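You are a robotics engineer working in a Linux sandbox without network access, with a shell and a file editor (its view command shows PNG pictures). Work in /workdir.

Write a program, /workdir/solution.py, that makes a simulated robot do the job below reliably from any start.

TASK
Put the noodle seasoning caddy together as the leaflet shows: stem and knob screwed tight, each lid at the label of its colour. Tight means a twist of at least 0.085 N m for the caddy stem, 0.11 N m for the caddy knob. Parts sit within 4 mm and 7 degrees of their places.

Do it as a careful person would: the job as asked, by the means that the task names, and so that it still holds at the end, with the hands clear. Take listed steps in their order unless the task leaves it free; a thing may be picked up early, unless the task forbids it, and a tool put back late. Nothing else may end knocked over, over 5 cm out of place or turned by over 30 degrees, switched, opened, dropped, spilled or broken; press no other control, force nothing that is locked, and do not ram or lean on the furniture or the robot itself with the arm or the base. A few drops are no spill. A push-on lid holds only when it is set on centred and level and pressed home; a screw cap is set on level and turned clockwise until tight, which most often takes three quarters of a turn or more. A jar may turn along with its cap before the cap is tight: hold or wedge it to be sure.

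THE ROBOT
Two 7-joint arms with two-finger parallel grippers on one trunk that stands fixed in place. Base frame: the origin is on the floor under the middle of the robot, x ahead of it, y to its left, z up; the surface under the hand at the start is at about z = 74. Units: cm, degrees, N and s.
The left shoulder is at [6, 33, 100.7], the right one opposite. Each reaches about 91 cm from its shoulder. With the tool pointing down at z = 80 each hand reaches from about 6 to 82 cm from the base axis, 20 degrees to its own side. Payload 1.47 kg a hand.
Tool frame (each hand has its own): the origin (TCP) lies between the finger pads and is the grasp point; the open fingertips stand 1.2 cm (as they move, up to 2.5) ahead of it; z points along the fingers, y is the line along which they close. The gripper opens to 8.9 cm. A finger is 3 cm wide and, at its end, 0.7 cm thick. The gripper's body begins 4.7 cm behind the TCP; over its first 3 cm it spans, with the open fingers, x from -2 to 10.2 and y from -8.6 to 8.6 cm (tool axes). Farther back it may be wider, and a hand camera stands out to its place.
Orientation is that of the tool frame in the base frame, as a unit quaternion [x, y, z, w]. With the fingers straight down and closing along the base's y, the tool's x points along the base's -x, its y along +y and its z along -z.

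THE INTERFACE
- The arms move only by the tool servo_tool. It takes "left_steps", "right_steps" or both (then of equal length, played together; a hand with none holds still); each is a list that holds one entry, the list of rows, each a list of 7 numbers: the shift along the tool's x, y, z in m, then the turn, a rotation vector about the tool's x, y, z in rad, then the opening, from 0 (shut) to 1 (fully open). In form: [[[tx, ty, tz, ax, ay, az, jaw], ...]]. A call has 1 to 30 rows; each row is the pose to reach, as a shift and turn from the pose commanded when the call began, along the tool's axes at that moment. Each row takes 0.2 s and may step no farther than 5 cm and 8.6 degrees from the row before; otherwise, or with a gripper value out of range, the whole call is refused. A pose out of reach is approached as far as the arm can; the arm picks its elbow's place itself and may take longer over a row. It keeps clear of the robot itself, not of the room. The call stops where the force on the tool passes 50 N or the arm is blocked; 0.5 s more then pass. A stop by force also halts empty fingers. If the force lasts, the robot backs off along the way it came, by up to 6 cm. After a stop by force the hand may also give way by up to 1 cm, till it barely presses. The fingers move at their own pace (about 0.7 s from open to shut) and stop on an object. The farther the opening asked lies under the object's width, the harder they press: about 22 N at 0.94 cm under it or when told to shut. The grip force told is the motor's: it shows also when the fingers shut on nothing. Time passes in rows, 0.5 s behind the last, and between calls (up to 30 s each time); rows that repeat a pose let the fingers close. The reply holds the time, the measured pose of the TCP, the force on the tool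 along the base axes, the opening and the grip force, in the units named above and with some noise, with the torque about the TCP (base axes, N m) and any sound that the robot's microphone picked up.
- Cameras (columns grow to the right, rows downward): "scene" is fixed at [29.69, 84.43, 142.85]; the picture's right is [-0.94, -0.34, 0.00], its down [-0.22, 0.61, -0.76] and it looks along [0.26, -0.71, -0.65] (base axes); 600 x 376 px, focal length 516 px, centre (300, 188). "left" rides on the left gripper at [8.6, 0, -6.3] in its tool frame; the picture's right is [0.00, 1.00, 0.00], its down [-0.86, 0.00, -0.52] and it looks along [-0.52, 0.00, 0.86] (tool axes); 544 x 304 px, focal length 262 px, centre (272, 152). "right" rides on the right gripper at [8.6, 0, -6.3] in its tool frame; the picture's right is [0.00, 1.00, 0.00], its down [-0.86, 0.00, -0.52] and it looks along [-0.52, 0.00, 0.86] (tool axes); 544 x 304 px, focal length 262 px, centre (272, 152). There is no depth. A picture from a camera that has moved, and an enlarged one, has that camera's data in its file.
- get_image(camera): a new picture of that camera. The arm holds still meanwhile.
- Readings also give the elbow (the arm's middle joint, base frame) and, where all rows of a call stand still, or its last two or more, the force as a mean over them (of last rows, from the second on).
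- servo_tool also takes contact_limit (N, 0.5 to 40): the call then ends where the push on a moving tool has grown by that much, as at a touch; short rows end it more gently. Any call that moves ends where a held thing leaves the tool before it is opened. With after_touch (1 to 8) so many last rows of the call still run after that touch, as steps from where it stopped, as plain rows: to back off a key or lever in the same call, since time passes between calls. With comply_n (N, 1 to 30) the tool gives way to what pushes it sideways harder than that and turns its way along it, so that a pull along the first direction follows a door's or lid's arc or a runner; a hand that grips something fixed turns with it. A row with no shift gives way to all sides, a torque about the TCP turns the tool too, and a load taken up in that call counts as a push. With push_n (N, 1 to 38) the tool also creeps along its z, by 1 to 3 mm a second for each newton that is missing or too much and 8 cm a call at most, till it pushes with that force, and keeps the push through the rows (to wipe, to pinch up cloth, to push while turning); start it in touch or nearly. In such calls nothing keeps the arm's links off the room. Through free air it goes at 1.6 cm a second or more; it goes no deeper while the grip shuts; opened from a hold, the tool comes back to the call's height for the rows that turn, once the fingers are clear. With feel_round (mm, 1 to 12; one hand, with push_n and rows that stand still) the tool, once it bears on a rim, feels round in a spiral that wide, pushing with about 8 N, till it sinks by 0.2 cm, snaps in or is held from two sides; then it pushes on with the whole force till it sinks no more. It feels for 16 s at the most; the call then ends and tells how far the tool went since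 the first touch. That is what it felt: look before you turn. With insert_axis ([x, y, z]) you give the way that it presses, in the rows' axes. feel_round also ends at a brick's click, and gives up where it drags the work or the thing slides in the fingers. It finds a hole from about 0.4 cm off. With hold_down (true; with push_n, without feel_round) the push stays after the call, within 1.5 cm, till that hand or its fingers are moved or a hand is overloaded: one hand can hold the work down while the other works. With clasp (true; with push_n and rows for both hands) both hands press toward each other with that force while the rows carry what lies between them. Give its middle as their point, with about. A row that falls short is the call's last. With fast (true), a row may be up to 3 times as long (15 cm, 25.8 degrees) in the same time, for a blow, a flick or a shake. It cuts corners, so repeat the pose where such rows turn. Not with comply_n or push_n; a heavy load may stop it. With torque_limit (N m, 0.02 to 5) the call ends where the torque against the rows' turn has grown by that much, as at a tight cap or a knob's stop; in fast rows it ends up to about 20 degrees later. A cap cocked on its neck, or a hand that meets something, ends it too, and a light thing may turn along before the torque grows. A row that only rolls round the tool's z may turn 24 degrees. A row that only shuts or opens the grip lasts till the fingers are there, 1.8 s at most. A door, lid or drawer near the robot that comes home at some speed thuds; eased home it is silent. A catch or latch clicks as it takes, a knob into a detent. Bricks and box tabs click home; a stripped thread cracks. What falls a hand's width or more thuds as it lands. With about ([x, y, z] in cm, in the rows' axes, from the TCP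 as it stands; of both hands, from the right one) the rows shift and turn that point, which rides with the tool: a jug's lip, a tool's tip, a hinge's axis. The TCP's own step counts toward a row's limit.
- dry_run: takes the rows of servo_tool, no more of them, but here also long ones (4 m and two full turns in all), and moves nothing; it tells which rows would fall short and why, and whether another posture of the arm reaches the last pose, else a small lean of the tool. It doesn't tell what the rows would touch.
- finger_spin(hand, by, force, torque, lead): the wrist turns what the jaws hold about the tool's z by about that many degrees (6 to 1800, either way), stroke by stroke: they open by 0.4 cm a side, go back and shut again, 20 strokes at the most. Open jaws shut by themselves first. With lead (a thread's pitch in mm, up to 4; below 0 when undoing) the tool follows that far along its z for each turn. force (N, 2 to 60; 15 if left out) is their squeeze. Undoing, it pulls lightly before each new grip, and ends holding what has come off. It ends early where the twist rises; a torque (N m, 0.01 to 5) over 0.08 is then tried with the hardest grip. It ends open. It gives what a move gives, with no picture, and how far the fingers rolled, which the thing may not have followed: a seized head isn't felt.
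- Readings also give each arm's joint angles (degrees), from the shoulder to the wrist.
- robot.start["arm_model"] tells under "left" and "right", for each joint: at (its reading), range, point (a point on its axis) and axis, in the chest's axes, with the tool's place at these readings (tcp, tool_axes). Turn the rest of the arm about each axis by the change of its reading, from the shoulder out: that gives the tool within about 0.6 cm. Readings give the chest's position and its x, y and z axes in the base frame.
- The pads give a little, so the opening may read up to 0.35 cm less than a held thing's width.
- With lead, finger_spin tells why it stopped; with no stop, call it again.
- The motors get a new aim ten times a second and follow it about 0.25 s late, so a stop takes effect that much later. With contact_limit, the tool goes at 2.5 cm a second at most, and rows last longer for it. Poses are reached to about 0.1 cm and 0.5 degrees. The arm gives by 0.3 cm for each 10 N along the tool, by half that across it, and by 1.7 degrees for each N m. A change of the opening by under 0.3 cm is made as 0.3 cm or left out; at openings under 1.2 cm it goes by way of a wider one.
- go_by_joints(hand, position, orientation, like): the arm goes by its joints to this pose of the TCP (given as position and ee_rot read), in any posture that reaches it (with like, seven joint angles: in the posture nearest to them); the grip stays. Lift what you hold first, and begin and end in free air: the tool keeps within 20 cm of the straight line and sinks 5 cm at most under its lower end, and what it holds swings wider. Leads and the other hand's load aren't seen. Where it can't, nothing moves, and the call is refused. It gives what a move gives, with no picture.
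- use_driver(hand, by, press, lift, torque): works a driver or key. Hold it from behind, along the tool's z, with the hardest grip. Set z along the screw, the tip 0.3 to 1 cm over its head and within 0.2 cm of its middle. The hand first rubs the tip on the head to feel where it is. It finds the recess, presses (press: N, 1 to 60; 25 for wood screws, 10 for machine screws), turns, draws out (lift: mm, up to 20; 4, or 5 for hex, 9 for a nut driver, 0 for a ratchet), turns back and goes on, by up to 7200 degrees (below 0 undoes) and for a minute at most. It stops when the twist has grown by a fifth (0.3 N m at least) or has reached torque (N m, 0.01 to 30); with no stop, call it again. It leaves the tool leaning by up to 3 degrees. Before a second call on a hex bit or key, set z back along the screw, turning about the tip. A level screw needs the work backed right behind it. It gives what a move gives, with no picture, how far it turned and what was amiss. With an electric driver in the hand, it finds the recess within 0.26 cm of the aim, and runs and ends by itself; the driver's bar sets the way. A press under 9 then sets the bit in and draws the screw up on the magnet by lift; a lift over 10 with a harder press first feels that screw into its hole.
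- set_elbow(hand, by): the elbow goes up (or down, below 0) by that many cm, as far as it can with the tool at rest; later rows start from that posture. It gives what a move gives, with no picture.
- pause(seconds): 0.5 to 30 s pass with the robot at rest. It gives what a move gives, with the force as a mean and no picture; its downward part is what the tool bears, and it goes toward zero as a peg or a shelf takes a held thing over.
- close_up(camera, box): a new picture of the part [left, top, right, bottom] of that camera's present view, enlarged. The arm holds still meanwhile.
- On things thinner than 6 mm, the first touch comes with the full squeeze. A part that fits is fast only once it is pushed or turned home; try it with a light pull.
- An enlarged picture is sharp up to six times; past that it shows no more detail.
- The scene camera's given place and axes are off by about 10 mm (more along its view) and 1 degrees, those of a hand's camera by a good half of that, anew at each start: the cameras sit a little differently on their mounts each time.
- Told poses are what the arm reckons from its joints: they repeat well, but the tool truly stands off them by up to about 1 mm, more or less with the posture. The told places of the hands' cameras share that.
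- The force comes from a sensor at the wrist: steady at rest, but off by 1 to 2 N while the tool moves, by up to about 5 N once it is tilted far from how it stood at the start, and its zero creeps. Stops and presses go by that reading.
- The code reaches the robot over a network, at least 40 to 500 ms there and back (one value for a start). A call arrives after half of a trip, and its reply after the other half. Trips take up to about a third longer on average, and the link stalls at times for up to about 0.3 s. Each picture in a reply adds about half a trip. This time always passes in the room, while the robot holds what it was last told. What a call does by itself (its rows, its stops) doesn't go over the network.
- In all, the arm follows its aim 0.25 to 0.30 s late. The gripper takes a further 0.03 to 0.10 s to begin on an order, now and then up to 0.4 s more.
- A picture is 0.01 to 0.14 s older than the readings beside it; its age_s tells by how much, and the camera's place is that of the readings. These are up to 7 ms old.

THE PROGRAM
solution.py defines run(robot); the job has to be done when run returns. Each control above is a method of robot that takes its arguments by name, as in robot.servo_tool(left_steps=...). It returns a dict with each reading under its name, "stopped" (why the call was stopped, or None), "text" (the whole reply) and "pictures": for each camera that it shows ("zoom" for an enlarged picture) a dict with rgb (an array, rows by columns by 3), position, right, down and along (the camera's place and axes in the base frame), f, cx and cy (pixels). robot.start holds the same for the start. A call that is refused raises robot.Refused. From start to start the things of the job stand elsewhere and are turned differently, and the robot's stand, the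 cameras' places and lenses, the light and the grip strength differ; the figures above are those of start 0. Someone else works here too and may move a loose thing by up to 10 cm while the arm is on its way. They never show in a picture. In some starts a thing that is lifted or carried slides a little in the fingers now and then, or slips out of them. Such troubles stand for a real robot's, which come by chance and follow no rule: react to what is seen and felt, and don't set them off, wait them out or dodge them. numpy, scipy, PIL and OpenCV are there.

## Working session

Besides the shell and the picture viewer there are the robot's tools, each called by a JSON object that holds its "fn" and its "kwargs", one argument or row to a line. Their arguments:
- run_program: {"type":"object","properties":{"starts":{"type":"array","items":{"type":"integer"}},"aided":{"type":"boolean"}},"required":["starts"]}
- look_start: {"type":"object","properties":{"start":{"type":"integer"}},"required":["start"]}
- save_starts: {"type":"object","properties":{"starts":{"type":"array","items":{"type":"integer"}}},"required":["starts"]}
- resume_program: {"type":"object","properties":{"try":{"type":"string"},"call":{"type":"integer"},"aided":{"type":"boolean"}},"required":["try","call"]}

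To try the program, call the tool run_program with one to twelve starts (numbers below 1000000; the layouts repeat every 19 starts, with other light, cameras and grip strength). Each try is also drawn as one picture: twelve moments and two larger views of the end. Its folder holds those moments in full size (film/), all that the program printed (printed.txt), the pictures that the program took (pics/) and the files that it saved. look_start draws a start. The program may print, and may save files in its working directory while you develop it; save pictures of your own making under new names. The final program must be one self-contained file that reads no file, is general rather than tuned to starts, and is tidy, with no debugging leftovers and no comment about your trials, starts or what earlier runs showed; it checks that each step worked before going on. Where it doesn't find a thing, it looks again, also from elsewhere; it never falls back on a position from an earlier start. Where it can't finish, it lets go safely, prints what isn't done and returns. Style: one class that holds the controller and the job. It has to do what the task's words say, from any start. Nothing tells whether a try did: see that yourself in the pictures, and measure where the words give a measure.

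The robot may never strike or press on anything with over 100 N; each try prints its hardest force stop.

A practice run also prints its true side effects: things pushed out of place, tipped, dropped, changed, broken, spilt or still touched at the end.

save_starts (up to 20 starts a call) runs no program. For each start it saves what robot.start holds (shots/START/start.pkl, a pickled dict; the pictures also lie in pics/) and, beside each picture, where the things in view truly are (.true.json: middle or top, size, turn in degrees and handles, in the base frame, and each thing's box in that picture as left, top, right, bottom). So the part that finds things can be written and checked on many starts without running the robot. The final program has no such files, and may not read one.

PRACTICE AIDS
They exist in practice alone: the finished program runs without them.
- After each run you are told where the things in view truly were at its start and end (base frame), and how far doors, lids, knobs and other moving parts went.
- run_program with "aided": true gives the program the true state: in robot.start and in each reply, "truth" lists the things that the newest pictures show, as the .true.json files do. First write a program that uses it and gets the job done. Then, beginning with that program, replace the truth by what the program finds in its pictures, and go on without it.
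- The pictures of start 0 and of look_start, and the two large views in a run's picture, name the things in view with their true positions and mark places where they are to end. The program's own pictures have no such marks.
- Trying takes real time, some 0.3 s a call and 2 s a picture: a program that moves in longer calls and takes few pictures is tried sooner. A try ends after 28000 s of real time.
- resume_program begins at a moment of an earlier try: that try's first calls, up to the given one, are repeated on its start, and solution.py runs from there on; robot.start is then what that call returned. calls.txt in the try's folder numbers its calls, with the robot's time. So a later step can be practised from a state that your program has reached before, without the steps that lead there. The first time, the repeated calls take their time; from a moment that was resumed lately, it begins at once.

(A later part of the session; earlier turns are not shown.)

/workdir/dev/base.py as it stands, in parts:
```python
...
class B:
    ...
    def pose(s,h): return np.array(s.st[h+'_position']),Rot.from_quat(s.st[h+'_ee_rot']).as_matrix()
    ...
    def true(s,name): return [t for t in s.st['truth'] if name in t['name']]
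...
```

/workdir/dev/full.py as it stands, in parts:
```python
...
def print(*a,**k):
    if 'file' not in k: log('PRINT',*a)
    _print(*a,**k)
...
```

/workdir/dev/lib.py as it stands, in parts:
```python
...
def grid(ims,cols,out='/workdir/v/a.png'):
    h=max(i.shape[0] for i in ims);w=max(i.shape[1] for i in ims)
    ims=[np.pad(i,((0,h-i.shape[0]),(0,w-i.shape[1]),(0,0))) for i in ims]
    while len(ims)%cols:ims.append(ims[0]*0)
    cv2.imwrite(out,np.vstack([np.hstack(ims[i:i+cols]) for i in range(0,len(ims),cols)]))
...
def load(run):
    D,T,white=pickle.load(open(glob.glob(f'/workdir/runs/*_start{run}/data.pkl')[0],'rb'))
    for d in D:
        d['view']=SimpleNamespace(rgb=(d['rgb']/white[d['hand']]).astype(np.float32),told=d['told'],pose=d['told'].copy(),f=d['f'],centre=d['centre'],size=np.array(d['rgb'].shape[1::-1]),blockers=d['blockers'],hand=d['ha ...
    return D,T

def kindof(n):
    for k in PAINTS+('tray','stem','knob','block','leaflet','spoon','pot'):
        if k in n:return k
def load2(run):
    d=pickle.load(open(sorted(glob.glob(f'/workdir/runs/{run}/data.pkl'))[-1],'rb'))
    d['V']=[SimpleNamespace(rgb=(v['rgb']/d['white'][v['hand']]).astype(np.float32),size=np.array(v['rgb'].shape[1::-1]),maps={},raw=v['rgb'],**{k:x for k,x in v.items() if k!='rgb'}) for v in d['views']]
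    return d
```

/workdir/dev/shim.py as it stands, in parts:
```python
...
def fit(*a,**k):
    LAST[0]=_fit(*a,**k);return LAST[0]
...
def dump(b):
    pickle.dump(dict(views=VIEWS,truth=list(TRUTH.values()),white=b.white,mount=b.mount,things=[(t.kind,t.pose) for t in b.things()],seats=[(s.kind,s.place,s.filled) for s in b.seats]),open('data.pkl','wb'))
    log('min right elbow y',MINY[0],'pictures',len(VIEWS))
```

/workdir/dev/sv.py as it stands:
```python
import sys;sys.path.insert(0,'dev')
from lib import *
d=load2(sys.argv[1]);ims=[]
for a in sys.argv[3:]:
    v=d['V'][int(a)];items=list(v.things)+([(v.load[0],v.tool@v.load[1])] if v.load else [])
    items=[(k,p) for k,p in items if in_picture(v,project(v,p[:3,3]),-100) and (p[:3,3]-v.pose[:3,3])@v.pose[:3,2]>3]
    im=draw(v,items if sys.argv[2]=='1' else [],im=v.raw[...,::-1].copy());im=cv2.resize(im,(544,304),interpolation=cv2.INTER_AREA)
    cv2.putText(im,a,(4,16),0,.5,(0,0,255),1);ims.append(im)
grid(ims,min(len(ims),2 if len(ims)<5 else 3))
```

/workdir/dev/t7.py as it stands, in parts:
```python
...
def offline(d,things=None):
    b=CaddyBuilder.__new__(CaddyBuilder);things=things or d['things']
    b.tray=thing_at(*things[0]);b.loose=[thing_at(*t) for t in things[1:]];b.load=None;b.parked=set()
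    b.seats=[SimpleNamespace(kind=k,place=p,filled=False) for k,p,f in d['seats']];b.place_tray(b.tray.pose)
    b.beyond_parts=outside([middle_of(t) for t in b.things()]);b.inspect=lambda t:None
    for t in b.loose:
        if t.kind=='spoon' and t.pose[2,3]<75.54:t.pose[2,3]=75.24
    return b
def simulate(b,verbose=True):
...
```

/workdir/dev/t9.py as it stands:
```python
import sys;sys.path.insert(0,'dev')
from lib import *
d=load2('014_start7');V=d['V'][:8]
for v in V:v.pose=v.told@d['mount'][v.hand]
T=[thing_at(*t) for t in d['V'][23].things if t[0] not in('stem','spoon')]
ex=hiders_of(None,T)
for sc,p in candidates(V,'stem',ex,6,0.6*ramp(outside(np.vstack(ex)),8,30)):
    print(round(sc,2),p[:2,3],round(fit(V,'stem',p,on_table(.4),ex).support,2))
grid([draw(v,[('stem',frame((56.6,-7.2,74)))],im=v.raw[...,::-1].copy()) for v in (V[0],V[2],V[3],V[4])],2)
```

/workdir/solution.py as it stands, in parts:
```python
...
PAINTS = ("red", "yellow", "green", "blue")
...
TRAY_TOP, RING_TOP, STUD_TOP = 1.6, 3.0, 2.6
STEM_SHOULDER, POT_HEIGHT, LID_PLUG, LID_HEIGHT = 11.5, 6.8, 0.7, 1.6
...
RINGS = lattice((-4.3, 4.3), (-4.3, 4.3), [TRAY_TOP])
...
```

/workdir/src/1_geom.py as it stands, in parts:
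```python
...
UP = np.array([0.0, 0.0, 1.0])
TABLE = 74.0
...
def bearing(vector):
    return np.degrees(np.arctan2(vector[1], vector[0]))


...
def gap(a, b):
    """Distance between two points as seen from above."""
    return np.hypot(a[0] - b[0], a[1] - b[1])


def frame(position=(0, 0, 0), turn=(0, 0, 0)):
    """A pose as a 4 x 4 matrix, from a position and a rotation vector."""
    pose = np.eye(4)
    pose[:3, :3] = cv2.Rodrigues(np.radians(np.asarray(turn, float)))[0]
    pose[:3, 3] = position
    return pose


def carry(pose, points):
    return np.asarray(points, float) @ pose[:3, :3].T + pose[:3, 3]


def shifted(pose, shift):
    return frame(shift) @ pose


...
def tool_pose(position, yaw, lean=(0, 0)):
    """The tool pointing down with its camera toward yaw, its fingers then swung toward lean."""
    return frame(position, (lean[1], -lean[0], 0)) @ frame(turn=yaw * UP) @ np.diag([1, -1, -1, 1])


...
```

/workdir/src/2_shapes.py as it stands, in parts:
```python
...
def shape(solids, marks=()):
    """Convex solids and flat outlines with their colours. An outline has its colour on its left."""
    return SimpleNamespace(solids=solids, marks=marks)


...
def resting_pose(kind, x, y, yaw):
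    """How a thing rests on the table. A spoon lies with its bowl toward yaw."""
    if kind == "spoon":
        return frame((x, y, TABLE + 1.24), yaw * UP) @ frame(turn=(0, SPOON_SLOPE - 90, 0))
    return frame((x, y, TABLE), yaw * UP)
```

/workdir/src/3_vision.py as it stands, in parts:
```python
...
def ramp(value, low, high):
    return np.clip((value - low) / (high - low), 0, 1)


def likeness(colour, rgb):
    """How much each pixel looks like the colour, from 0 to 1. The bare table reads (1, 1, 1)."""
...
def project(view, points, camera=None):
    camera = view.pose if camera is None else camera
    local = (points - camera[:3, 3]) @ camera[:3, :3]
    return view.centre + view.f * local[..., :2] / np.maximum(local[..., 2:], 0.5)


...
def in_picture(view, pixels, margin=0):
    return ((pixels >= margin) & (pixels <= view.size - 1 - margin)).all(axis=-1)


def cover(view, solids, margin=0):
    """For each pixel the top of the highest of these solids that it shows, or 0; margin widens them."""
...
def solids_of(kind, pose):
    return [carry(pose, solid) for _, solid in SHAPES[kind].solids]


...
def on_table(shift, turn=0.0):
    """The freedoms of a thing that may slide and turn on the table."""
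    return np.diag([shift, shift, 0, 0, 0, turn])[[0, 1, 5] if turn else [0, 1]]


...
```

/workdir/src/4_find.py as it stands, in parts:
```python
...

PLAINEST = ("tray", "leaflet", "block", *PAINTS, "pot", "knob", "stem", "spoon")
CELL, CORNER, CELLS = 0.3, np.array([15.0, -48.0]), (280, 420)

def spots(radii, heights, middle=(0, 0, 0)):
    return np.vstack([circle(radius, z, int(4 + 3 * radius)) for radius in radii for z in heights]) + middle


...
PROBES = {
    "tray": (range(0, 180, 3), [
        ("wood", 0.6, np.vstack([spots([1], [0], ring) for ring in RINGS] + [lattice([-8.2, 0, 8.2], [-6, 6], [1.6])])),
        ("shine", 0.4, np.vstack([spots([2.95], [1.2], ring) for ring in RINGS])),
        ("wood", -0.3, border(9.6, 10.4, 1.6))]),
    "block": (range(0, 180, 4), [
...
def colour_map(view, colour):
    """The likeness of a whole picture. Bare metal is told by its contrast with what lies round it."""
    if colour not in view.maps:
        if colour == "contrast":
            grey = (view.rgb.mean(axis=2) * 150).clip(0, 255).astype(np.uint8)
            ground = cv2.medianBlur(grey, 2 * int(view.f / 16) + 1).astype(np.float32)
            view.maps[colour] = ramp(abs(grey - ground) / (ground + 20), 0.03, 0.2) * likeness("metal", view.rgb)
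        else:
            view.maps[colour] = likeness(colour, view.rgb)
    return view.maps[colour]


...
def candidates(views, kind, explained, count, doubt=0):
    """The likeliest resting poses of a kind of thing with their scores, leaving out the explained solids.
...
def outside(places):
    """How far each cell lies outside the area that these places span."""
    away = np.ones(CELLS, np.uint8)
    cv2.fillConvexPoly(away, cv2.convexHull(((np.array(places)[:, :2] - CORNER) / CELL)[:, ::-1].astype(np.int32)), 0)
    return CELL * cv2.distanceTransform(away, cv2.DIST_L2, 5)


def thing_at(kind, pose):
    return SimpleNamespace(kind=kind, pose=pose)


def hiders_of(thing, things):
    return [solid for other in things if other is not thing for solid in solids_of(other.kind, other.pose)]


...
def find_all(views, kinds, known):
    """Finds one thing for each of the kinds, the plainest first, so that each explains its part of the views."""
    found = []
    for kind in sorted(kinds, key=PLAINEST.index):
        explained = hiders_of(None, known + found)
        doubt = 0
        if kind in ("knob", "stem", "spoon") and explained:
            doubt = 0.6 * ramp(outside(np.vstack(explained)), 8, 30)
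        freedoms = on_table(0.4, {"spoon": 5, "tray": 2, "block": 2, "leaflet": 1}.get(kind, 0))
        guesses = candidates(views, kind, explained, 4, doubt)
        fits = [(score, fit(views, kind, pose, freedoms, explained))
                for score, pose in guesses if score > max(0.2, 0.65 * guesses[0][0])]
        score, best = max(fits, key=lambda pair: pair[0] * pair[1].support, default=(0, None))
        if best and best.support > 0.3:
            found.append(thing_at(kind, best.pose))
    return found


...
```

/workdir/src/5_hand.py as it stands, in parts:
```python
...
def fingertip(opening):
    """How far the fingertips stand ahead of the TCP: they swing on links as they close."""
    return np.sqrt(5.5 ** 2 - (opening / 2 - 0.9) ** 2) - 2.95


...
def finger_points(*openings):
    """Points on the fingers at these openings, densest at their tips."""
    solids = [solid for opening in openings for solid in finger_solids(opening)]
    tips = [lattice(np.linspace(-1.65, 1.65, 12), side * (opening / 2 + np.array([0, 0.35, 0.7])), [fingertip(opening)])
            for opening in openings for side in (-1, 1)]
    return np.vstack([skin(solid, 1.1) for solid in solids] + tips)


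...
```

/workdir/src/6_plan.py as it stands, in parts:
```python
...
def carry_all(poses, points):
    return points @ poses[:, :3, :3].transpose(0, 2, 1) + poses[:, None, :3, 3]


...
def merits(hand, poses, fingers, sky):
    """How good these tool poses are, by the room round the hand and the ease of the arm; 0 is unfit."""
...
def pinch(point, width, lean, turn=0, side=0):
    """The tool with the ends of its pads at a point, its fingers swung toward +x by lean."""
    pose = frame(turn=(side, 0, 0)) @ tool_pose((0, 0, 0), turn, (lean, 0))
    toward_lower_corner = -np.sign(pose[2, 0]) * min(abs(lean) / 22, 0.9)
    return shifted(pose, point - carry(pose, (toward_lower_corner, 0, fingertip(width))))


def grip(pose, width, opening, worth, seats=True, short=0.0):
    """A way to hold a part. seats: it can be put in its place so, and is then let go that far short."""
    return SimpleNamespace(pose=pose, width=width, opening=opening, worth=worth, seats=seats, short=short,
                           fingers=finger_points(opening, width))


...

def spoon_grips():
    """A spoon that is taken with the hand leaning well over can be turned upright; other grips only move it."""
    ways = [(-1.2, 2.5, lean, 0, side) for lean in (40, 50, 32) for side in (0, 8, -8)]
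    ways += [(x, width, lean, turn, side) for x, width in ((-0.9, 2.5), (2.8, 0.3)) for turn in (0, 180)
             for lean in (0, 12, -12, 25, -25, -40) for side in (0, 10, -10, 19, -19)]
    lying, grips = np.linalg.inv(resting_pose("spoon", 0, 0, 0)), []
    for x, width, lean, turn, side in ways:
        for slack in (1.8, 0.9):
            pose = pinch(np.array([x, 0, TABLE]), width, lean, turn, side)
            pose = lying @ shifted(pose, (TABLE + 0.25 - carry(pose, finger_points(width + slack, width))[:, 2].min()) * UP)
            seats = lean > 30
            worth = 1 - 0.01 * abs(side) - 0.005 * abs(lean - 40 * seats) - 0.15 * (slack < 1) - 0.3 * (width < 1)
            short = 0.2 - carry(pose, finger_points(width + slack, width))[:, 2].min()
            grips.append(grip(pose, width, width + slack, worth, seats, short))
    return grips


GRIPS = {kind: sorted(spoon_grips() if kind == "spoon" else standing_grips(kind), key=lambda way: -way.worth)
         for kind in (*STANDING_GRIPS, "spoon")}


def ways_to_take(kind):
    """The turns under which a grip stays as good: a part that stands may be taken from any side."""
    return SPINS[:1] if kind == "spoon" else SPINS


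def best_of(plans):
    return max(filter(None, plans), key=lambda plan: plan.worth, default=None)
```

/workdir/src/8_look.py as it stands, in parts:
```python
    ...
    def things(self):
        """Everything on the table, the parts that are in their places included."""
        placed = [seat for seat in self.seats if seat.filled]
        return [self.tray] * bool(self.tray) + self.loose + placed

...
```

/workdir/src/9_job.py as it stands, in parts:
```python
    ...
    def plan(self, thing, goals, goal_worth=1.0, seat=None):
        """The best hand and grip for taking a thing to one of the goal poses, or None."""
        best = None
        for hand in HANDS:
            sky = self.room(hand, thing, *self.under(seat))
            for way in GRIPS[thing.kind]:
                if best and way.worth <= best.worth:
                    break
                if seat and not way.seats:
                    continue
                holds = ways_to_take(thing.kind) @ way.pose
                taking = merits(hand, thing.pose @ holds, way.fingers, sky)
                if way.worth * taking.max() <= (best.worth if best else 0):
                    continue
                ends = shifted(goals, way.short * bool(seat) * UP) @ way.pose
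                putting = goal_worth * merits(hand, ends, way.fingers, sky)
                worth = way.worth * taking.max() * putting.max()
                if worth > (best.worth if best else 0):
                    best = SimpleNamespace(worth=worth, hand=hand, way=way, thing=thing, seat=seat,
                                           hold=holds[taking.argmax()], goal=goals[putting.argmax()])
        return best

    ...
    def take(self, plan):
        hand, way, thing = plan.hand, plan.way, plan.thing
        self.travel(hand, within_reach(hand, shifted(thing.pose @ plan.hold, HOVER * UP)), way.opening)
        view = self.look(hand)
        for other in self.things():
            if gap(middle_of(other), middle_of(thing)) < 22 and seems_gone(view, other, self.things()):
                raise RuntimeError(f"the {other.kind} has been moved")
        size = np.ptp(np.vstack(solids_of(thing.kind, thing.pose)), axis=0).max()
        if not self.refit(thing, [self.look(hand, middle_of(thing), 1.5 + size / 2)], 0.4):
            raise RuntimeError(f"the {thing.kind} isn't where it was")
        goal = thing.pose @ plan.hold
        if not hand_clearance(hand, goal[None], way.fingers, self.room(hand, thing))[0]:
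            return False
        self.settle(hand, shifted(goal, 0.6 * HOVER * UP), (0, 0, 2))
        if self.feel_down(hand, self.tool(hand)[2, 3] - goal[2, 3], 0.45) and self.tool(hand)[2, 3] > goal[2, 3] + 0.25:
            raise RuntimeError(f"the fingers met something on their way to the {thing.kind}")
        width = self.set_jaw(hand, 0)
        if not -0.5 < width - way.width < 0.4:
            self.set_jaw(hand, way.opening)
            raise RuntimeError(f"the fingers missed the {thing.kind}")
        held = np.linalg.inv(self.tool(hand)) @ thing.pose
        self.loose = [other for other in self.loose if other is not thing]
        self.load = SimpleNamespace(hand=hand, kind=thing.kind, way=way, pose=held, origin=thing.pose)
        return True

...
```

View /workdir/v/a.png

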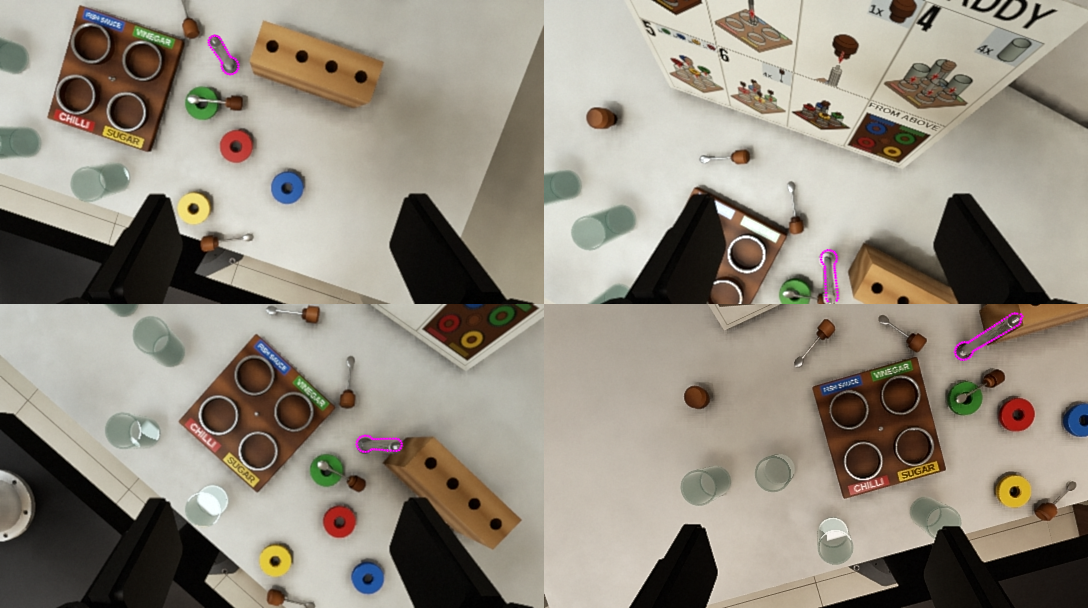

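```bash
cd /workdir && cat >> dev/t9.py <<'E'
P=frame((56.6,-7.2,74))
print([ (t.kind,t.pose[:2,3].round()) for t in T][:3])
for v in V:
    free=cover(v,[*v.blockers,*ex],v.f/130)==0
    o=[]
    for c,w,pts in PROBES['stem'][1]:
        px=project(v,carry(P,pts));ok=in_picture(v,px);cc,rr=px[ok].round().astype(int).T
        o+=[ok.mean().round(2),free[rr,cc].mean().round(2) if ok.any() else 0,(colour_map(v,c)*free)[rr,cc].mean().round(2) if ok.any() else 0]
    print(*o)
print(fit(V,'stem',P,on_table(.4),ex).support)
grid([cv2.cvtColor((255*colour_map(v,'contrast')*(cover(v,[*v.blockers,*ex],v.f/130)==0)).astype(np.uint8),cv2.COLOR_GRAY2BGR) for v in (V[0],V[2],V[3],V[4])],2)
E
python dev/t9.py 2>&1 | tail -10
```

```text
[('tray', array([48., 10.])), ('leaflet', array([74., 10.])), ('block', array([ 59., -20.]))]
1.0 1.0 0.78 1.0 1.0 0.21
1.0 0.08 0.06 1.0 0.27 0.16
1.0 1.0 0.88 1.0 0.95 0.58
1.0 0.88 0.23 1.0 0.77 0.08
1.0 0.46 0.15 1.0 0.5 0.13
1.0 1.0 0.52 1.0 0.82 0.39
0.0 0 0 0.0 0 0
0.0 0 0 0.0 0 0
0.7218045112781954
```

View /workdir/v/a.png

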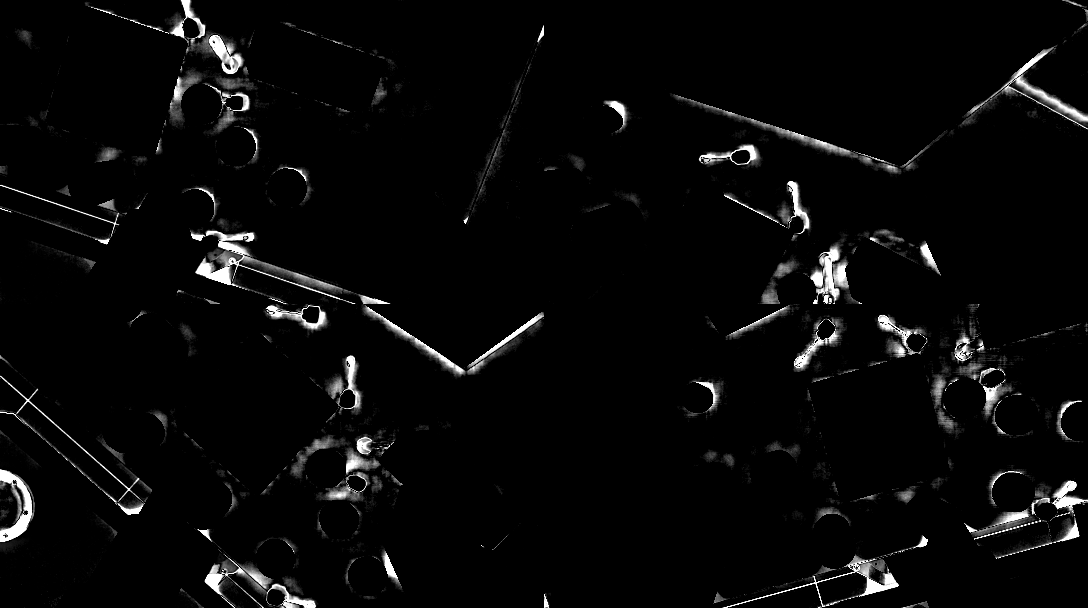

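```bash
cd /workdir && cat dev/t6.py; python - <<'E'
import json,glob
for s in range(19):
    T={}
    for f in glob.glob(f'shots/{s}/pics/*.true.json')+glob.glob(f'shots/{s}/*.true.json'):
        j=json.load(open(f));j=j if isinstance(j,list) else j.get('things',j)
        for t in j:T[t['name'],tuple(t['centre'])]=t
    b=[t for t in T.values() if 'block' in t['name']]
    print(s,'block',b[0]['centre'][:2] if b else None,'|',' '.join(f"({t['centre'][0]:.0f},{t['centre'][1]:.0f},{t['centre'][2]:.1f} h{t['yaw']-90:.0f} t{t.get('tilt')})" for t in T.values() if 'stopper' in t['name']))
E
```

```text
import sys,time;sys.path.insert(0,'dev')
from lib import *
mounts=pickle.load(open('dev/mounts.pkl','rb'));ims=[]
for s in (1,3,5,6,12,16,17):
    D,T=load(s);V=[d['view'] for d in D if d['tag']=='survey'];t0=time.time()
    if len(sys.argv)<2:
        for v in V:v.pose=v.told@mounts[s,v.hand]
    found=[];print('\nstart',s)
    for kind in ('tray','leaflet','block',*PAINTS,'pot','pot','pot','pot','knob','stem',*['spoon']*4,'spoon','pot','knob','stem','red','yellow','green','blue'):
        ex=[q for k,P in found for q in solids_of(k,P)]
        C=candidates(V,kind,ex,2);sc,P=C[0]
        f=fit(V,kind,P,on_table(.4,{'spoon':5,'tray':2,'block':2,'leaflet':1}.get(kind,0)),ex)
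        c=carry(f.pose,{'spoon':(0,0,-2.45),'leaflet':(9.65,0,0)}.get(kind,(0,0,0)))
        e=min(gap(c,t['centre']) for t in T if kindof(t['name'])==kind)
        if len(found)==17:print('X',end='')
        print(f'{kind} {sc:.2f}/{C[1][0]:.2f} s{f.support:.2f} e{e:.1f}',end=' | ')
        if len(found)<17:found.append((kind,f.pose))
    print(time.time()-t0)
    ims+=[draw(V[k],found) for k in (2,6)]
grid(ims,4)
0 block [69.5, -10.5] | (73,13,74.9 h-71 t81) (44,-2,74.9 h-96 t82) (72,20,74.9 h-180 t81) (77,-8,74.9 h-96 t81)
1 block [69.5, -5.5] | (79,-3,74.9 h-70 t81) (66,5,74.9 h5 t81) (78,-9,74.9 h-50 t81) (68,-21,74.9 h-265 t81)
2 block [54.5, -10.5] | (60,16,74.9 h-89 t81) (51,-24,74.9 h-53 t81) (60,-3,74.9 h-86 t81) (44,-19,75.2 h-155 t90)
3 block [56.6, -19.1] | (63,-8,74.9 h-27 t81) (44,-17,74.9 h64 t81) (62,11,74.9 h-133 t81) (48,-10,75.6 h-76 t95)
4 block [64.5, -15.5] | (39,-19,74.9 h-191 t81) (62,8,74.9 h-229 t81) (69,13,74.9 h-154 t81) (34,-13,74.8 h-2 t80)
5 block [54.5, -5.5] | (61,3,74.9 h86 t81) (52,18,74.9 h-157 t81) (60,-20,74.9 h64 t81) (50,-21,74.9 h60 t81)
6 block None | (73,11,74.9 h-106 t81) (78,-24,74.9 h41 t81) (69,-33,74.9 h-26 t81) (65,-14,74.9 h-92 t81)
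7 block [59.5, -20.5] | (64,17,74.9 h-58 t81) (28,-16,74.9 h-247 t81) (62,2,74.9 h-144 t81) (50,-7,75.8 h-77 t98)
8 block [59.5, -10.5] | (29,11,75.2 h-236 t90) (66,-6,74.9 h-263 t81) (59,9,75.9 h68 t100) (49,-23,74.9 h-1 t81)
9 block [61.9, -19.3] | (45,-24,74.9 h51 t81) (54,-22,74.9 h-267 t81) (41,-8,74.9 h-139 t81) (66,-9,74.9 h-98 t81)
10 block [52.4, -12.1] | (26,12,74.9 h76 t81) (60,-10,74.9 h-95 t81) (46,-16,74.9 h64 t81) (24,-4,74.9 h47 t81)
11 block [72.5, -14.6] | (77,1,74.9 h-93 t81) (63,-9,75.2 h78 t90) (67,11,74.9 h44 t81) (74,16,75.2 h-106 t90)
12 block [73.2, -7.9] | (64,6,75.2 h-265 t90) (68,-13,74.9 h-255 t81) (54,-9,74.9 h54 t81) (73,6,75.2 h-185 t90)
13 block [57.3, -6.6] | (45,-16,74.9 h-83 t81) (52,-17,74.9 h-208 t81) (66,-12,74.9 h79 t81) (68,0,74.9 h-173 t81)
14 block [59.5, -20.5] | (33,-25,74.9 h53 t81) (68,-33,74.9 h-261 t81) (69,-25,74.9 h-78 t81) (53,-32,74.9 h-258 t81)
15 block [62.6, -15.8] | (69,-22,75.2 h-43 t90) (42,-6,74.9 h41 t81) (43,7,74.9 h-217 t81) (51,-8,75.6 h-99 t94)
16 block [52.5, -15.6] | (58,8,74.9 h-8 t81) (27,1,74.9 h-266 t81) (60,-12,74.9 h-97 t81) (53,-5,74.9 h-184 t81)
17 block [69.5, -5.5] | (71,23,74.9 h-239 t81) (78,-3,74.9 h-26 t81) (73,18,74.9 h-151 t81)
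18 block [64.5, -20.5] | (37,-14,74.9 h-148 t81) (68,0,74.9 h-244 t81) (60,-35,74.9 h5 t81)
```

```bash
cd /workdir && cat > dev/t10.py <<'E'
import sys,time,os;sys.path.insert(0,'dev')
from lib import *
def sets():
    mounts=pickle.load(open('dev/mounts.pkl','rb'))
    for s in (1,3,5,6,12,16,17):
        D,T=load(s);V=[d['view'] for d in D if d['tag']=='survey']
        for v in V:v.pose=v.told@mounts[s,v.hand]
        yield f'old{s}',V,T
    seen=set()
    for r in sorted(glob.glob('runs/01[4-9]_*/data.pkl')+glob.glob('runs/0[2-9]*/data.pkl')):
        n=r.split('/')[1];s=int(n.split('start')[1])
        if s%19 in seen:continue
        seen.add(s%19);d=load2(n);V=d['V'][:8]
        for v in V:v.pose=v.told@d['mount'][v.hand]
        yield n,V,d['truth']
for name,V,T in sets():
    if len(sys.argv)>1 and not any(a in name for a in sys.argv[1:]):continue
    f=f'dev/cache_{name}.pkl'
    if not os.path.exists(f):pickle.dump([(t.kind,t.pose) for t in find_all(V,['tray','leaflet','block',*PAINTS,*['pot']*4,'knob'],[])],open(f,'wb'))
    found=[thing_at(*t) for t in pickle.load(open(f,'rb'))];out=[]
    for kind in ('stem','stem',*['spoon']*5):
        ex=hiders_of(None,found);guesses=candidates(V,kind,ex,4,unlikely(found))
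        fits=[(sc,fit(V,kind,P,on_table(.4,5*(kind=='spoon')),ex)) for sc,P in guesses if sc>max(.1,.65*guesses[0][0])]
        if not fits:out.append('-');continue
        sc,b=max(fits,key=lambda p:p[0]*p[1].support)
        c=carry(b.pose,{'spoon':(0,0,-2.45)}.get(kind,(0,0,0)));e=min(gap(c,t['centre']) for t in T if kindof(t['name'])==kind)
        extra=sum(t.kind==kind for t in found)>=(1 if kind=='stem' else 4)
        out.append(f"{'X' if extra else ''}{kind[:2]} {sc:.2f}/{b.support:.2f} e{e:.1f}"+(f'@{c[:2].round()}' if extra else ''))
        if not extra:found.append(thing_at(kind,b.pose))
    print(name,len(found),' | '.join(out))
E
python - <<'E'
p='/workdir/src/4_find.py';s=open(p).read()
s=s.replace('''            grey = (view.rgb.mean(axis=2) * 150).clip(0, 255).astype(np.uint8)
            ground = cv2.medianBlur(grey, 2 * int(view.f / 16) + 1).astype(np.float32)
            view.maps[colour] = ramp(abs(grey - ground) / (ground + 20), 0.03, 0.2) * likeness("metal", view.rgb)
''','''            grey = view.rgb.mean(axis=2)
            wide, narrow = (np.ones((2 * int(view.f / share) + 1,) * 2, np.uint8) for share in (24, 200))
            ground = cv2.morphologyEx(cv2.medianBlur(grey, 5), cv2.MORPH_CLOSE, wide)
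            darker = 1 - cv2.morphologyEx(grey, cv2.MORPH_OPEN, narrow) / (ground + 0.01)
            view.maps[colour] = ramp(darker, 0.07, 0.25) * likeness("metal", view.rgb)
''')
s=s.replace('''        doubt = 0
        if kind in ("knob", "stem", "spoon") and explained:
            doubt = 0.6 * ramp(outside(np.vstack(explained)), 8, 30)
''','''        doubt = unlikely(known + found) if kind in ("knob", "stem", "spoon") else 0
''')
s=s.replace('''def thing_at(kind, pose):''','''def unlikely(things):
    """For each cell, how unlikely a small part is there: far from all these things, or inside a big one."""
    corners = {id(thing): np.vstack(solids_of(thing.kind, thing.pose)) for thing in things}
    inside = [outside(corners[id(thing)]) < 0.6 for thing in things if thing.kind in ("leaflet", "block")]
    return 0.6 * ramp(outside(np.vstack(list(corners.values()))), 8, 30) + sum(inside)


def thing_at(kind, pose):''')
open(p,'w').write(s)
E
time python dev/t10.py
```

```text
old1 17 st 0.61/0.84 e0.2 | Xst 0.40/0.31 e34.2@[ 69. -21.] | sp 0.95/0.93 e0.2 | sp 0.97/0.81 e0.1 | sp 0.85/0.82 e0.1 | sp 0.82/0.80 e0.2 | Xsp 0.36/0.49 e35.0@[80. 37.]
old3 17 st 0.55/0.92 e0.1 | Xst 0.32/0.83 e12.6@[70. 13.] | sp 1.02/0.89 e0.2 | sp 1.07/0.74 e0.1 | sp 0.94/0.81 e0.1 | sp 0.98/0.65 e0.4 | Xsp 0.33/0.34 e19.0@[26. -9.]
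old5 17 st 0.64/0.92 e0.1 | Xst 0.41/0.49 e7.1@[66. 16.] | sp 1.08/0.92 e0.2 | sp 1.11/0.88 e0.3 | sp 1.05/0.84 e0.2 | sp 0.96/0.88 e0.2 | Xsp 0.40/0.38 e11.3@[65. 14.]
old6 17 st 0.68/0.84 e0.2 | Xst 0.47/0.42 e13.1@[ 75. -16.] | sp 1.04/0.82 e0.4 | sp 0.87/0.94 e0.2 | sp 0.73/0.90 e0.1 | sp 0.73/0.88 e0.1 | Xsp 0.37/0.50 e6.4@[68.  7.]
old12 17 st 0.63/0.87 e0.2 | Xst 0.50/0.71 e13.0@[83.  0.] | sp 1.02/0.86 e0.1 | sp 1.08/0.77 e0.0 | sp 1.00/0.75 e0.1 | sp 0.90/0.82 e0.1 | Xsp 0.35/0.30 e24.5@[81. 29.]
old16 17 st 0.68/0.81 e0.2 | Xst 0.48/0.67 e23.6@[78.  3.] | sp 1.02/0.83 e0.1 | sp 0.93/0.85 e0.1 | sp 0.91/0.86 e0.2 | sp 0.99/0.78 e0.3 | Xsp 0.39/0.00 e29.7@[66. 37.]
old17 15 st 0.68/0.97 e0.1 | Xst 0.34/0.52 e9.5@[73. 20.] | sp 1.06/0.89 e0.0 | sp 0.99/0.88 e0.0 | sp 0.89/0.79 e0.2 | sp 0.91/0.78 e0.2 | Xsp 0.42/0.62 e11.7@[85. 17.]
014_start0 17 st 0.66/0.88 e0.1 | Xst 0.49/0.74 e27.2@[81. 32.] | sp 1.00/0.92 e0.1 | sp 1.08/0.80 e0.2 | sp 0.91/0.93 e0.2 | sp 0.99/0.82 e0.1 | Xsp 0.36/0.38 e21.2@[81. 39.]
014_start2 17 st 0.69/0.95 e0.1 | Xst 0.36/0.62 e21.0@[ 50. -20.] | sp 1.10/0.93 e0.2 | sp 1.00/0.83 e0.1 | sp 0.91/0.91 e0.2 | sp 0.90/0.86 e0.1 | Xsp 0.35/0.14 e18.7@[69. 32.]
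014_start4 17 st 0.68/0.89 e0.2 | Xst 0.59/0.59 e15.4@[79.  6.] | sp 1.07/0.80 e0.2 | sp 0.98/0.79 e0.2 | sp 1.05/0.73 e0.2 | sp 0.86/0.82 e0.3 | Xsp 0.38/0.33 e7.1@[79.  6.]
014_start7 17 st 0.62/0.71 e0.2 | Xst 0.44/0.71 e22.0@[76.  2.] | sp 0.99/0.81 e0.2 | sp 1.02/0.76 e0.2 | sp 1.00/0.69 e0.3 | sp 0.61/0.74 e0.4 | Xsp 0.49/0.49 e7.4@[ 24. -23.]
real	1m19.153s
user	1m59.873s
sys	0m4.243s
```

```bash
cd /workdir && python dev/sv.py 014_start4 1 25 34 36 106 107 111
```

```text
(no output)
```

View /workdir/v/a.png

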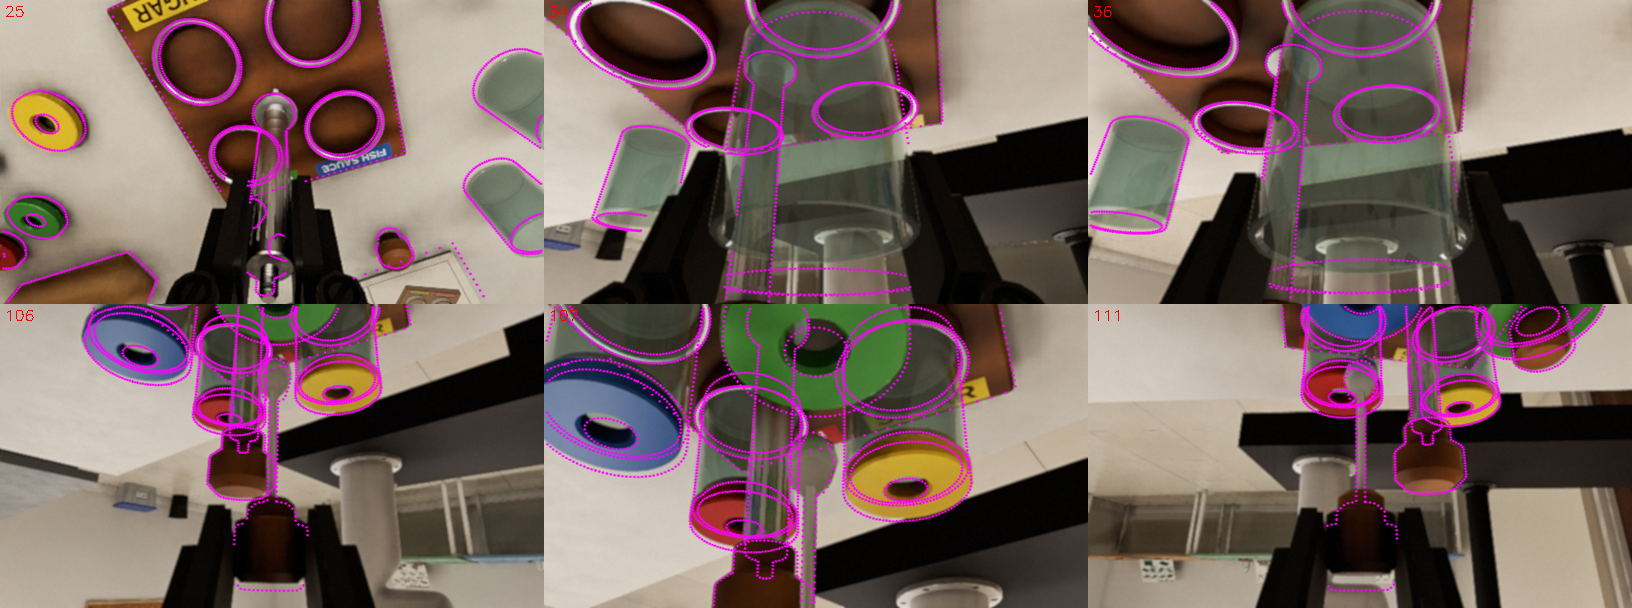

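```bash
cd /workdir && python - <<'E'
p='src/4_find.py';s=open(p).read()
s=s.replace('"pot", "knob", "stem", "spoon")\nCELL','"pot", "knob", "spoon", "stem")\nCELL')
s=s.replace('outside(corners[id(thing)]) < 0.6','outside(corners[id(thing)]) < 1.2')
open(p,'w').write(s)

p='src/6_plan.py';s=open(p).read()
a=s.index('def spoon_grips');b=s.index('GRIPS = {kind: sorted')
s=s[:a]+'''def spoon_grips():
    """A spoon that is taken with the hand leaning well over can be turned upright; other grips only move it."""
    ways = [(-1.2, 2.5, lean, 0, side) for lean in (40, 50, 32) for side in (0, 8, -8)]
    ways += [(x, width, lean, turn, side) for x, width in ((-0.9, 2.5), (2.8, 0.3), (4.0, 0.3)) for turn in (0, 180)
             for lean in (0, 12, -12, 25, -25, -40) for side in (0, 10, -10, 19, -19)]
    lying, grips = np.linalg.inv(resting_pose("spoon", 0, 0, 0)), []
    for x, width, lean, turn, side in ways:
        for slack in (1.8, 0.9):
            pose = pinch(np.array([x, 0, TABLE]), width, lean, turn, side)
            pose = lying @ shifted(pose, (TABLE + 0.25 - carry(pose, finger_points(width + slack, width))[:, 2].min()) * UP)
            seats = lean > 30
            worth = 1 - 0.01 * abs(side) - 0.005 * abs(lean - 40 * seats) - 0.15 * (slack < 1) - 0.3 * (width < 1) - 0.1 * (x > 3)
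            short = 0.2 - carry(pose, finger_points(width + slack, width))[:, 2].min()
            grips.append(grip(pose, width, width + slack, worth, seats, short))
    for turn in (90, -90):
        for side in (0, 12, -12, 24, -24, 34, -34):
            for aside in (0, 0.7, -0.7):
                pose = frame((-0.56, 0, TABLE + 1.42), (side, 0, 0)) @ tool_pose((0, aside, fingertip(2.8)), turn)
                grips.append(grip(lying @ pose, 2.8, 4.4, 0.7 - 0.004 * abs(side) - 0.1 * abs(aside), False))
    return grips


'''+s[b:]
s=s.replace('''def best_of(plans):''','''def above_table(poses, fingers):
    """The tool poses, raised as far as is needed to keep the fingers off the table."""
    poses = poses.copy()
    poses[:, 2, 3] += np.maximum(TABLE + 0.25 - carry_all(poses, fingers)[..., 2].min(axis=1), 0)
    return poses


def best_of(plans):''')
open(p,'w').write(s)

p='src/9_job.py';s=open(p).read()
s=s.replace('''                holds = ways_to_take(thing.kind) @ way.pose
                taking = merits(hand, thing.pose @ holds, way.fingers, sky)
''','''                tools = above_table(thing.pose @ ways_to_take(thing.kind) @ way.pose, way.fingers)
                holds, taking = np.linalg.inv(thing.pose) @ tools, merits(hand, tools, way.fingers, sky)
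''')
s=s.replace('''        goal = thing.pose @ plan.hold
        if not hand''','''        goal = above_table(thing.pose @ plan.hold[None], way.fingers)[0]
        if not hand''')
open(p,'w').write(s)
E
cat > dev/t11.py <<'E'
import sys;sys.path.insert(0,'dev')
from t7 import *
def from_truth(s,flip=False):
    T={}
    for f in glob.glob(f'shots/{s}/pics/*.true.json')+glob.glob(f'shots/{s}/*.true.json'):
        j=json.load(open(f));j=j if isinstance(j,list) else j.get('things',j)
        for t in j:T[t['name'],tuple(t['centre'])]=t
    out=[]
    for t in sorted(T.values(),key=lambda t:'tray' not in t['name']):
        k=kindof(t['name']);c=np.array(t['centre'])
        if k=='spoon':
            h=t['yaw']-90+180*(flip and t['tilt']==90)
            P=frame(c,(h+180)*UP)@frame(turn=(0,-t['tilt'],0))@frame((0,0,2.45))
            if t['tilt']<91:P[2,3]=75.24
        elif k=='leaflet':P=frame((*c[:2],74),(t['yaw']+90)*UP)@frame((-9.65,0,0))
        else:P=frame((*c[:2],74),t['yaw']*UP)
        out.append((k,P))
    if s==6:out.append(('block',frame((72.5,-20.5,74),90*UP)))
    places=[("stem", TRAY_TOP * UP), ("knob", (TRAY_TOP + STEM_SHOULDER) * UP)]+[('pot',r) for r in RINGS]+[(p,r+6.1*UP) for r,p in zip(RINGS,PAINTS)]+[('spoon',r+7.7*UP) for r in RINGS]
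    have=Counter(k for k,p in out);seats=[]
    for k,p in places:
        if have[k]>0:have[k]-=1;seats.append((k,frame(p),False))
    return dict(things=out,seats=seats)
if __name__=='__main__':
  for s in map(int,sys.argv[1:]):
    d=from_truth(s);t0=time.time();print(s,len(d['things']),*simulate(offline(d),False),round(time.time()-t0),flush=True)
E
export OMP_NUM_THREADS=1; (python dev/t11.py 0 1 2 3 4 5 6 7 8 9 > /tmp/a.txt 2>&1 &  python dev/t11.py 10 11 12 13 14 15 16 17 18 > /tmp/b.txt 2>&1; wait); cat /tmp/a.txt /tmp/b.txt
```

```text
0 16 st:100 kn:100 po:79 po:79 po:78 po:53 re:99 bl:99 ye:93 gr:82 spR:80 sp>:79 sp:89 sp>:91 sp:97 sp>R:31 sp:94 7
1 16 st:100 kn:100 po:79 po:79 po:72 po:62 grR:93 bl:93 ye:92 re:88 sp>Rs:55 sp:89 sp>:27 sp:86 sp>R:17 sp:90 sp>R:23 sp:88 10
2 16 st:100 kn:93 po:79 po:79 po:78 po:53 bl:93 reR:93 ye:91 gr:91 spR:92 spR:48 sp>:62 sp:87 sp>R:33 spR:82 6
3 16 st:100 kn:94 po:79 po:79 po:79 po:54 sp>:28 gr:95 bl:93 reR:93 ye:92 spR:98 sp:72 sp:59 sp>R:79 sp:86 5
4 16 stR:100 kn:100 po:79 po:79 po:78 po:54 bl:100 gr:99 ye:93 re:83 sp:86 sp:62 sp:77 sp>s:65 spR:98 4
5 16 st:100 kn:92 po:79 po:79 po:79 po:36 bl:97 reR:93 grR:92 ye:87 sp:93 sp:65 sp>:65 sp:88 sp>R:59 sp:87 6
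6 17 stR:95 kn:100 poR:78 po:79 po:78 po:58 bl:100 gr:99 reR:97 ye:95 spR:90 sp>R:58 sp:93 sp>R:51 sp:98 FAIL no grip reaches the spoon[array([ 80., -23.])] 9
7 16 stR:100 kn:100 po:79 po:79 po:79 po:52 sp>R:40 gr:99 reR:93 ye:93 blR:87 spR:94 spR:50 sp>:74 sp:91 sp>s:58 spR:98 8
8 16 st:100 kn:100 po:79 po:79 po:73 po:59 gr:96 ye:88 bl:85 re:85 spR:75 sp>:63 sp:88 sp>:48 sp:89 sp>s:15 sp:89 8
9 16 st:100 kn:96 po:79 po:79 po:73 po:60 gr:100 bl:91 reR:89 yeR:80 sp:94 sp:69 sp>:66 sp:89 sp>Rs:36 sp:92 6
10 16 st:100 kn:93 po:79 po:79 po:76 po:57 bl:99 ye:93 grR:92 re:81 sp:79 sp:76 sp>R:51 sp:84 sp>s:12 sp:83 7
11 16 st:100 kn:100 po:79 po:79 po:68 po:65 gr:100 bl:99 ye:85 re:59 sp:92 sp>:65 sp:97 sp>s:59 sp:95 sp>:86 sp:98 7
12 16 st>:89 st:100 kn:100 po:79 po:79 po:71 po:63 bl:98 grR:94 ye:93 re:88 sp:90 sp>:88 sp:95 spR:89 sp>:48 spR:94 6
13 16 st:100 kn:100 po:79 po:79 po:69 po:63 bl:99 re:94 gr:93 ye:80 spR:64 sp:63 sp>s:60 spR:98 sp>R:59 spR:95 6
14 16 st:100 kn:100 poR:79 po:79 po:79 po:47 gr:99 re:99 ye:93 blR:86 sp:92 sp>R:44 spR:92 sp>Rs:44 sp:92 sp>R:63 sp:92 9
15 16 st>R:73 st:100 kn:100 po:79 po:79 po:69 po:69 sp>s:41 bl:100 re:94 ye:93 gr:92 sp:82 spR:98 spR:84 sp>R:70 sp:93 6
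16 16 stR:100 kn:95 po:79 po:79 po:77 poR:62 grR:99 bl:98 re:94 ye:93 spR:65 sp>:82 sp:80 sp>R:49 sp:87 sp>R:40 spR:91 9
17 15 st:100 kn:100 po:79 po:78 po:70 po:64 bl:100 re:93 ye:93 gr:92 sp:58 sp>s:51 sp:95 sp>R:48 sp:93 5
18 16 stR:100 kn:99 po:79 po:79 po:78 po:54 gr:99 ye:93 reR:93 blR:86 sp:81 sp>:85 sp:94 sp>R:54 sp:94 6
```

```bash
cd /workdir && cat > dev/t12.py <<'E'
import sys;sys.path.insert(0,'dev')
from t11 import *
d=from_truth(6);c=pickle.load(open('dev/cache_old6.pkl','rb'));print([(k,p[:2,3].round(1),round(bearing(p[:3,0]))) for k,p in c[:3]])
d['things']=d['things'][:-1]+c[1:3];print(*simulate(offline(d),False)[10:])
for run,a in (('014_start2',90),('014_start4',77),('014_start4',122),('014_start0',70)):
    d=load2(run);V=d['V'][a:a+8];true=V[0].things[0][1]
    placed=[(k,np.linalg.inv(true)@p) for k,p in V[0].things[1:] if p[2,3]>75.5 and gap(p[:,3],true[:,3])<7]
    for sc,P in candidates(V,'tray',[],3):
        if P[:3,0]@true[:3,0]<0:P=P@frame(turn=180*UP)
        r=fit(V,'tray',P,on_table(.4,2),[s for k,q in placed for s in solids_of(k,P@q)])
        print(run,len(placed),round(sc,2),P[:2,3]-true[:2,3],round(bearing(P[:3,0])-bearing(true[:3,0])),round(r.support,2),r.pose[:2,3]-true[:2,3])
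d=load2('014_start0')
def discs(v,P):
    o=[]
    for z in (0,6.8):
        px=project(v,carry(P,spots((.5,1.2,1.9),[z])));ok=in_picture(v,px)
        if ok.mean()<.7:return None
        rgb=v.rgb[tuple(px[ok].round().astype(int).T[::-1])];o+=[np.median(rgb[:,0]),np.median(rgb[:,0]/rgb[:,1])]
    return np.array(o)
for i in (52,62,66):
    v=d['V'][i];P=min((p for k,p in v.things if k=='pot'),key=lambda p:np.linalg.norm(project(v,p[:3,3]+3*UP)-v.size/2));print(i,discs(v,P))
ims=[]
P=frame((58.8,39.2,76.7),(17-90+180)*UP)@frame(turn=(0,-90,0))@frame((0,0,-3.4))
for i in (58,59,60,69,78,87):
    if i<len(d['V']):
        v=d['V'][i];r=fit([v],'pot',P,on_table(.4,5));print(i,round(r.support,2),discs(v,r.pose))
        c=project(v,P[:3,3]+3.4*P[:3,2]).astype(int);im=np.pad(v.raw[...,::-1],((80,80),(80,80),(0,0)))[c[1]:c[1]+160,c[0]:c[0]+160]
        if im.shape[:2]==(160,160):ims.append(cv2.resize(im,None,fx=2,fy=2,interpolation=cv2.INTER_CUBIC))
grid(ims,3)
E
python dev/t12.py
```

```text
[('tray', array([57.3,  8.5]), 90), ('leaflet', array([84.3, 10.2]), 8), ('block', array([ 69.4, -20.5]), 89)]
spR:90 sp>R:59 sp:90 sp>R:46 sp:95 sp>:19 spR:86
014_start2 11 0.52 [  8.49 -32.62] -3 0.07 [  7.62 -31.88]
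014_start2 11 0.49 [  6.69 -30.52] 27 0.1 [  6.06 -30.32]
014_start2 11 0.48 [  6.39 -39.82] -6 0.04 [  6.76 -39.82]
014_start4 10 0.48 [10.76 -8.21] 64 0.04 [10.52 -7.17]
014_start4 10 0.47 [ 12.56 -33.11] 55 0.03 [ 12.34 -34.03]
014_start4 10 0.45 [22.76 -6.71] 67 0.08 [22.38 -6.04]
014_start4 12 0.51 [ 16.64 -10.49] 37 0.02 [ 17.16 -10.53]
014_start4 12 0.48 [ 4.64 -7.49] -41 0.07 [ 5.45 -7.28]
014_start4 12 0.47 [ 12.74 -32.99] 55 0.03 [ 12.07 -33.97]
014_start0 4 0.5 [14.34 -9.6 ] 16 0.05 [14.68 -8.73]
014_start0 4 0.49 [ 19.14 -38.4 ] 79 0.04 [ 19.62 -38.64]
014_start0 4 0.49 [-0.06  0.6 ] -2 0.79 [-0.02  0.56]
52 [0.58 0.87 0.75 0.9 ]
62 [0.66 0.88 0.87 0.92]
66 [0.53 0.88 0.76 0.89]
58 0.88 [0.57  nan 0.59 0.9 ]
59 0.8 [0.85 0.96 0.56 0.92]
60 0.76 [0.74 0.94 0.66 0.91]
69 0.62 [0.64 0.87 0.55 0.92]
78 0.64 [0.7  0.89 0.58 0.92]
87 0.68 [0.71 0.89 0.58 0.92]/workdir/dev/t12.py:18: RuntimeWarning: invalid value encountered in divide
  rgb=v.rgb[tuple(px[ok].round().astype(int).T[::-1])];o+=[np.median(rgb[:,0]),np.median(rgb[:,0]/rgb[:,1])]
```

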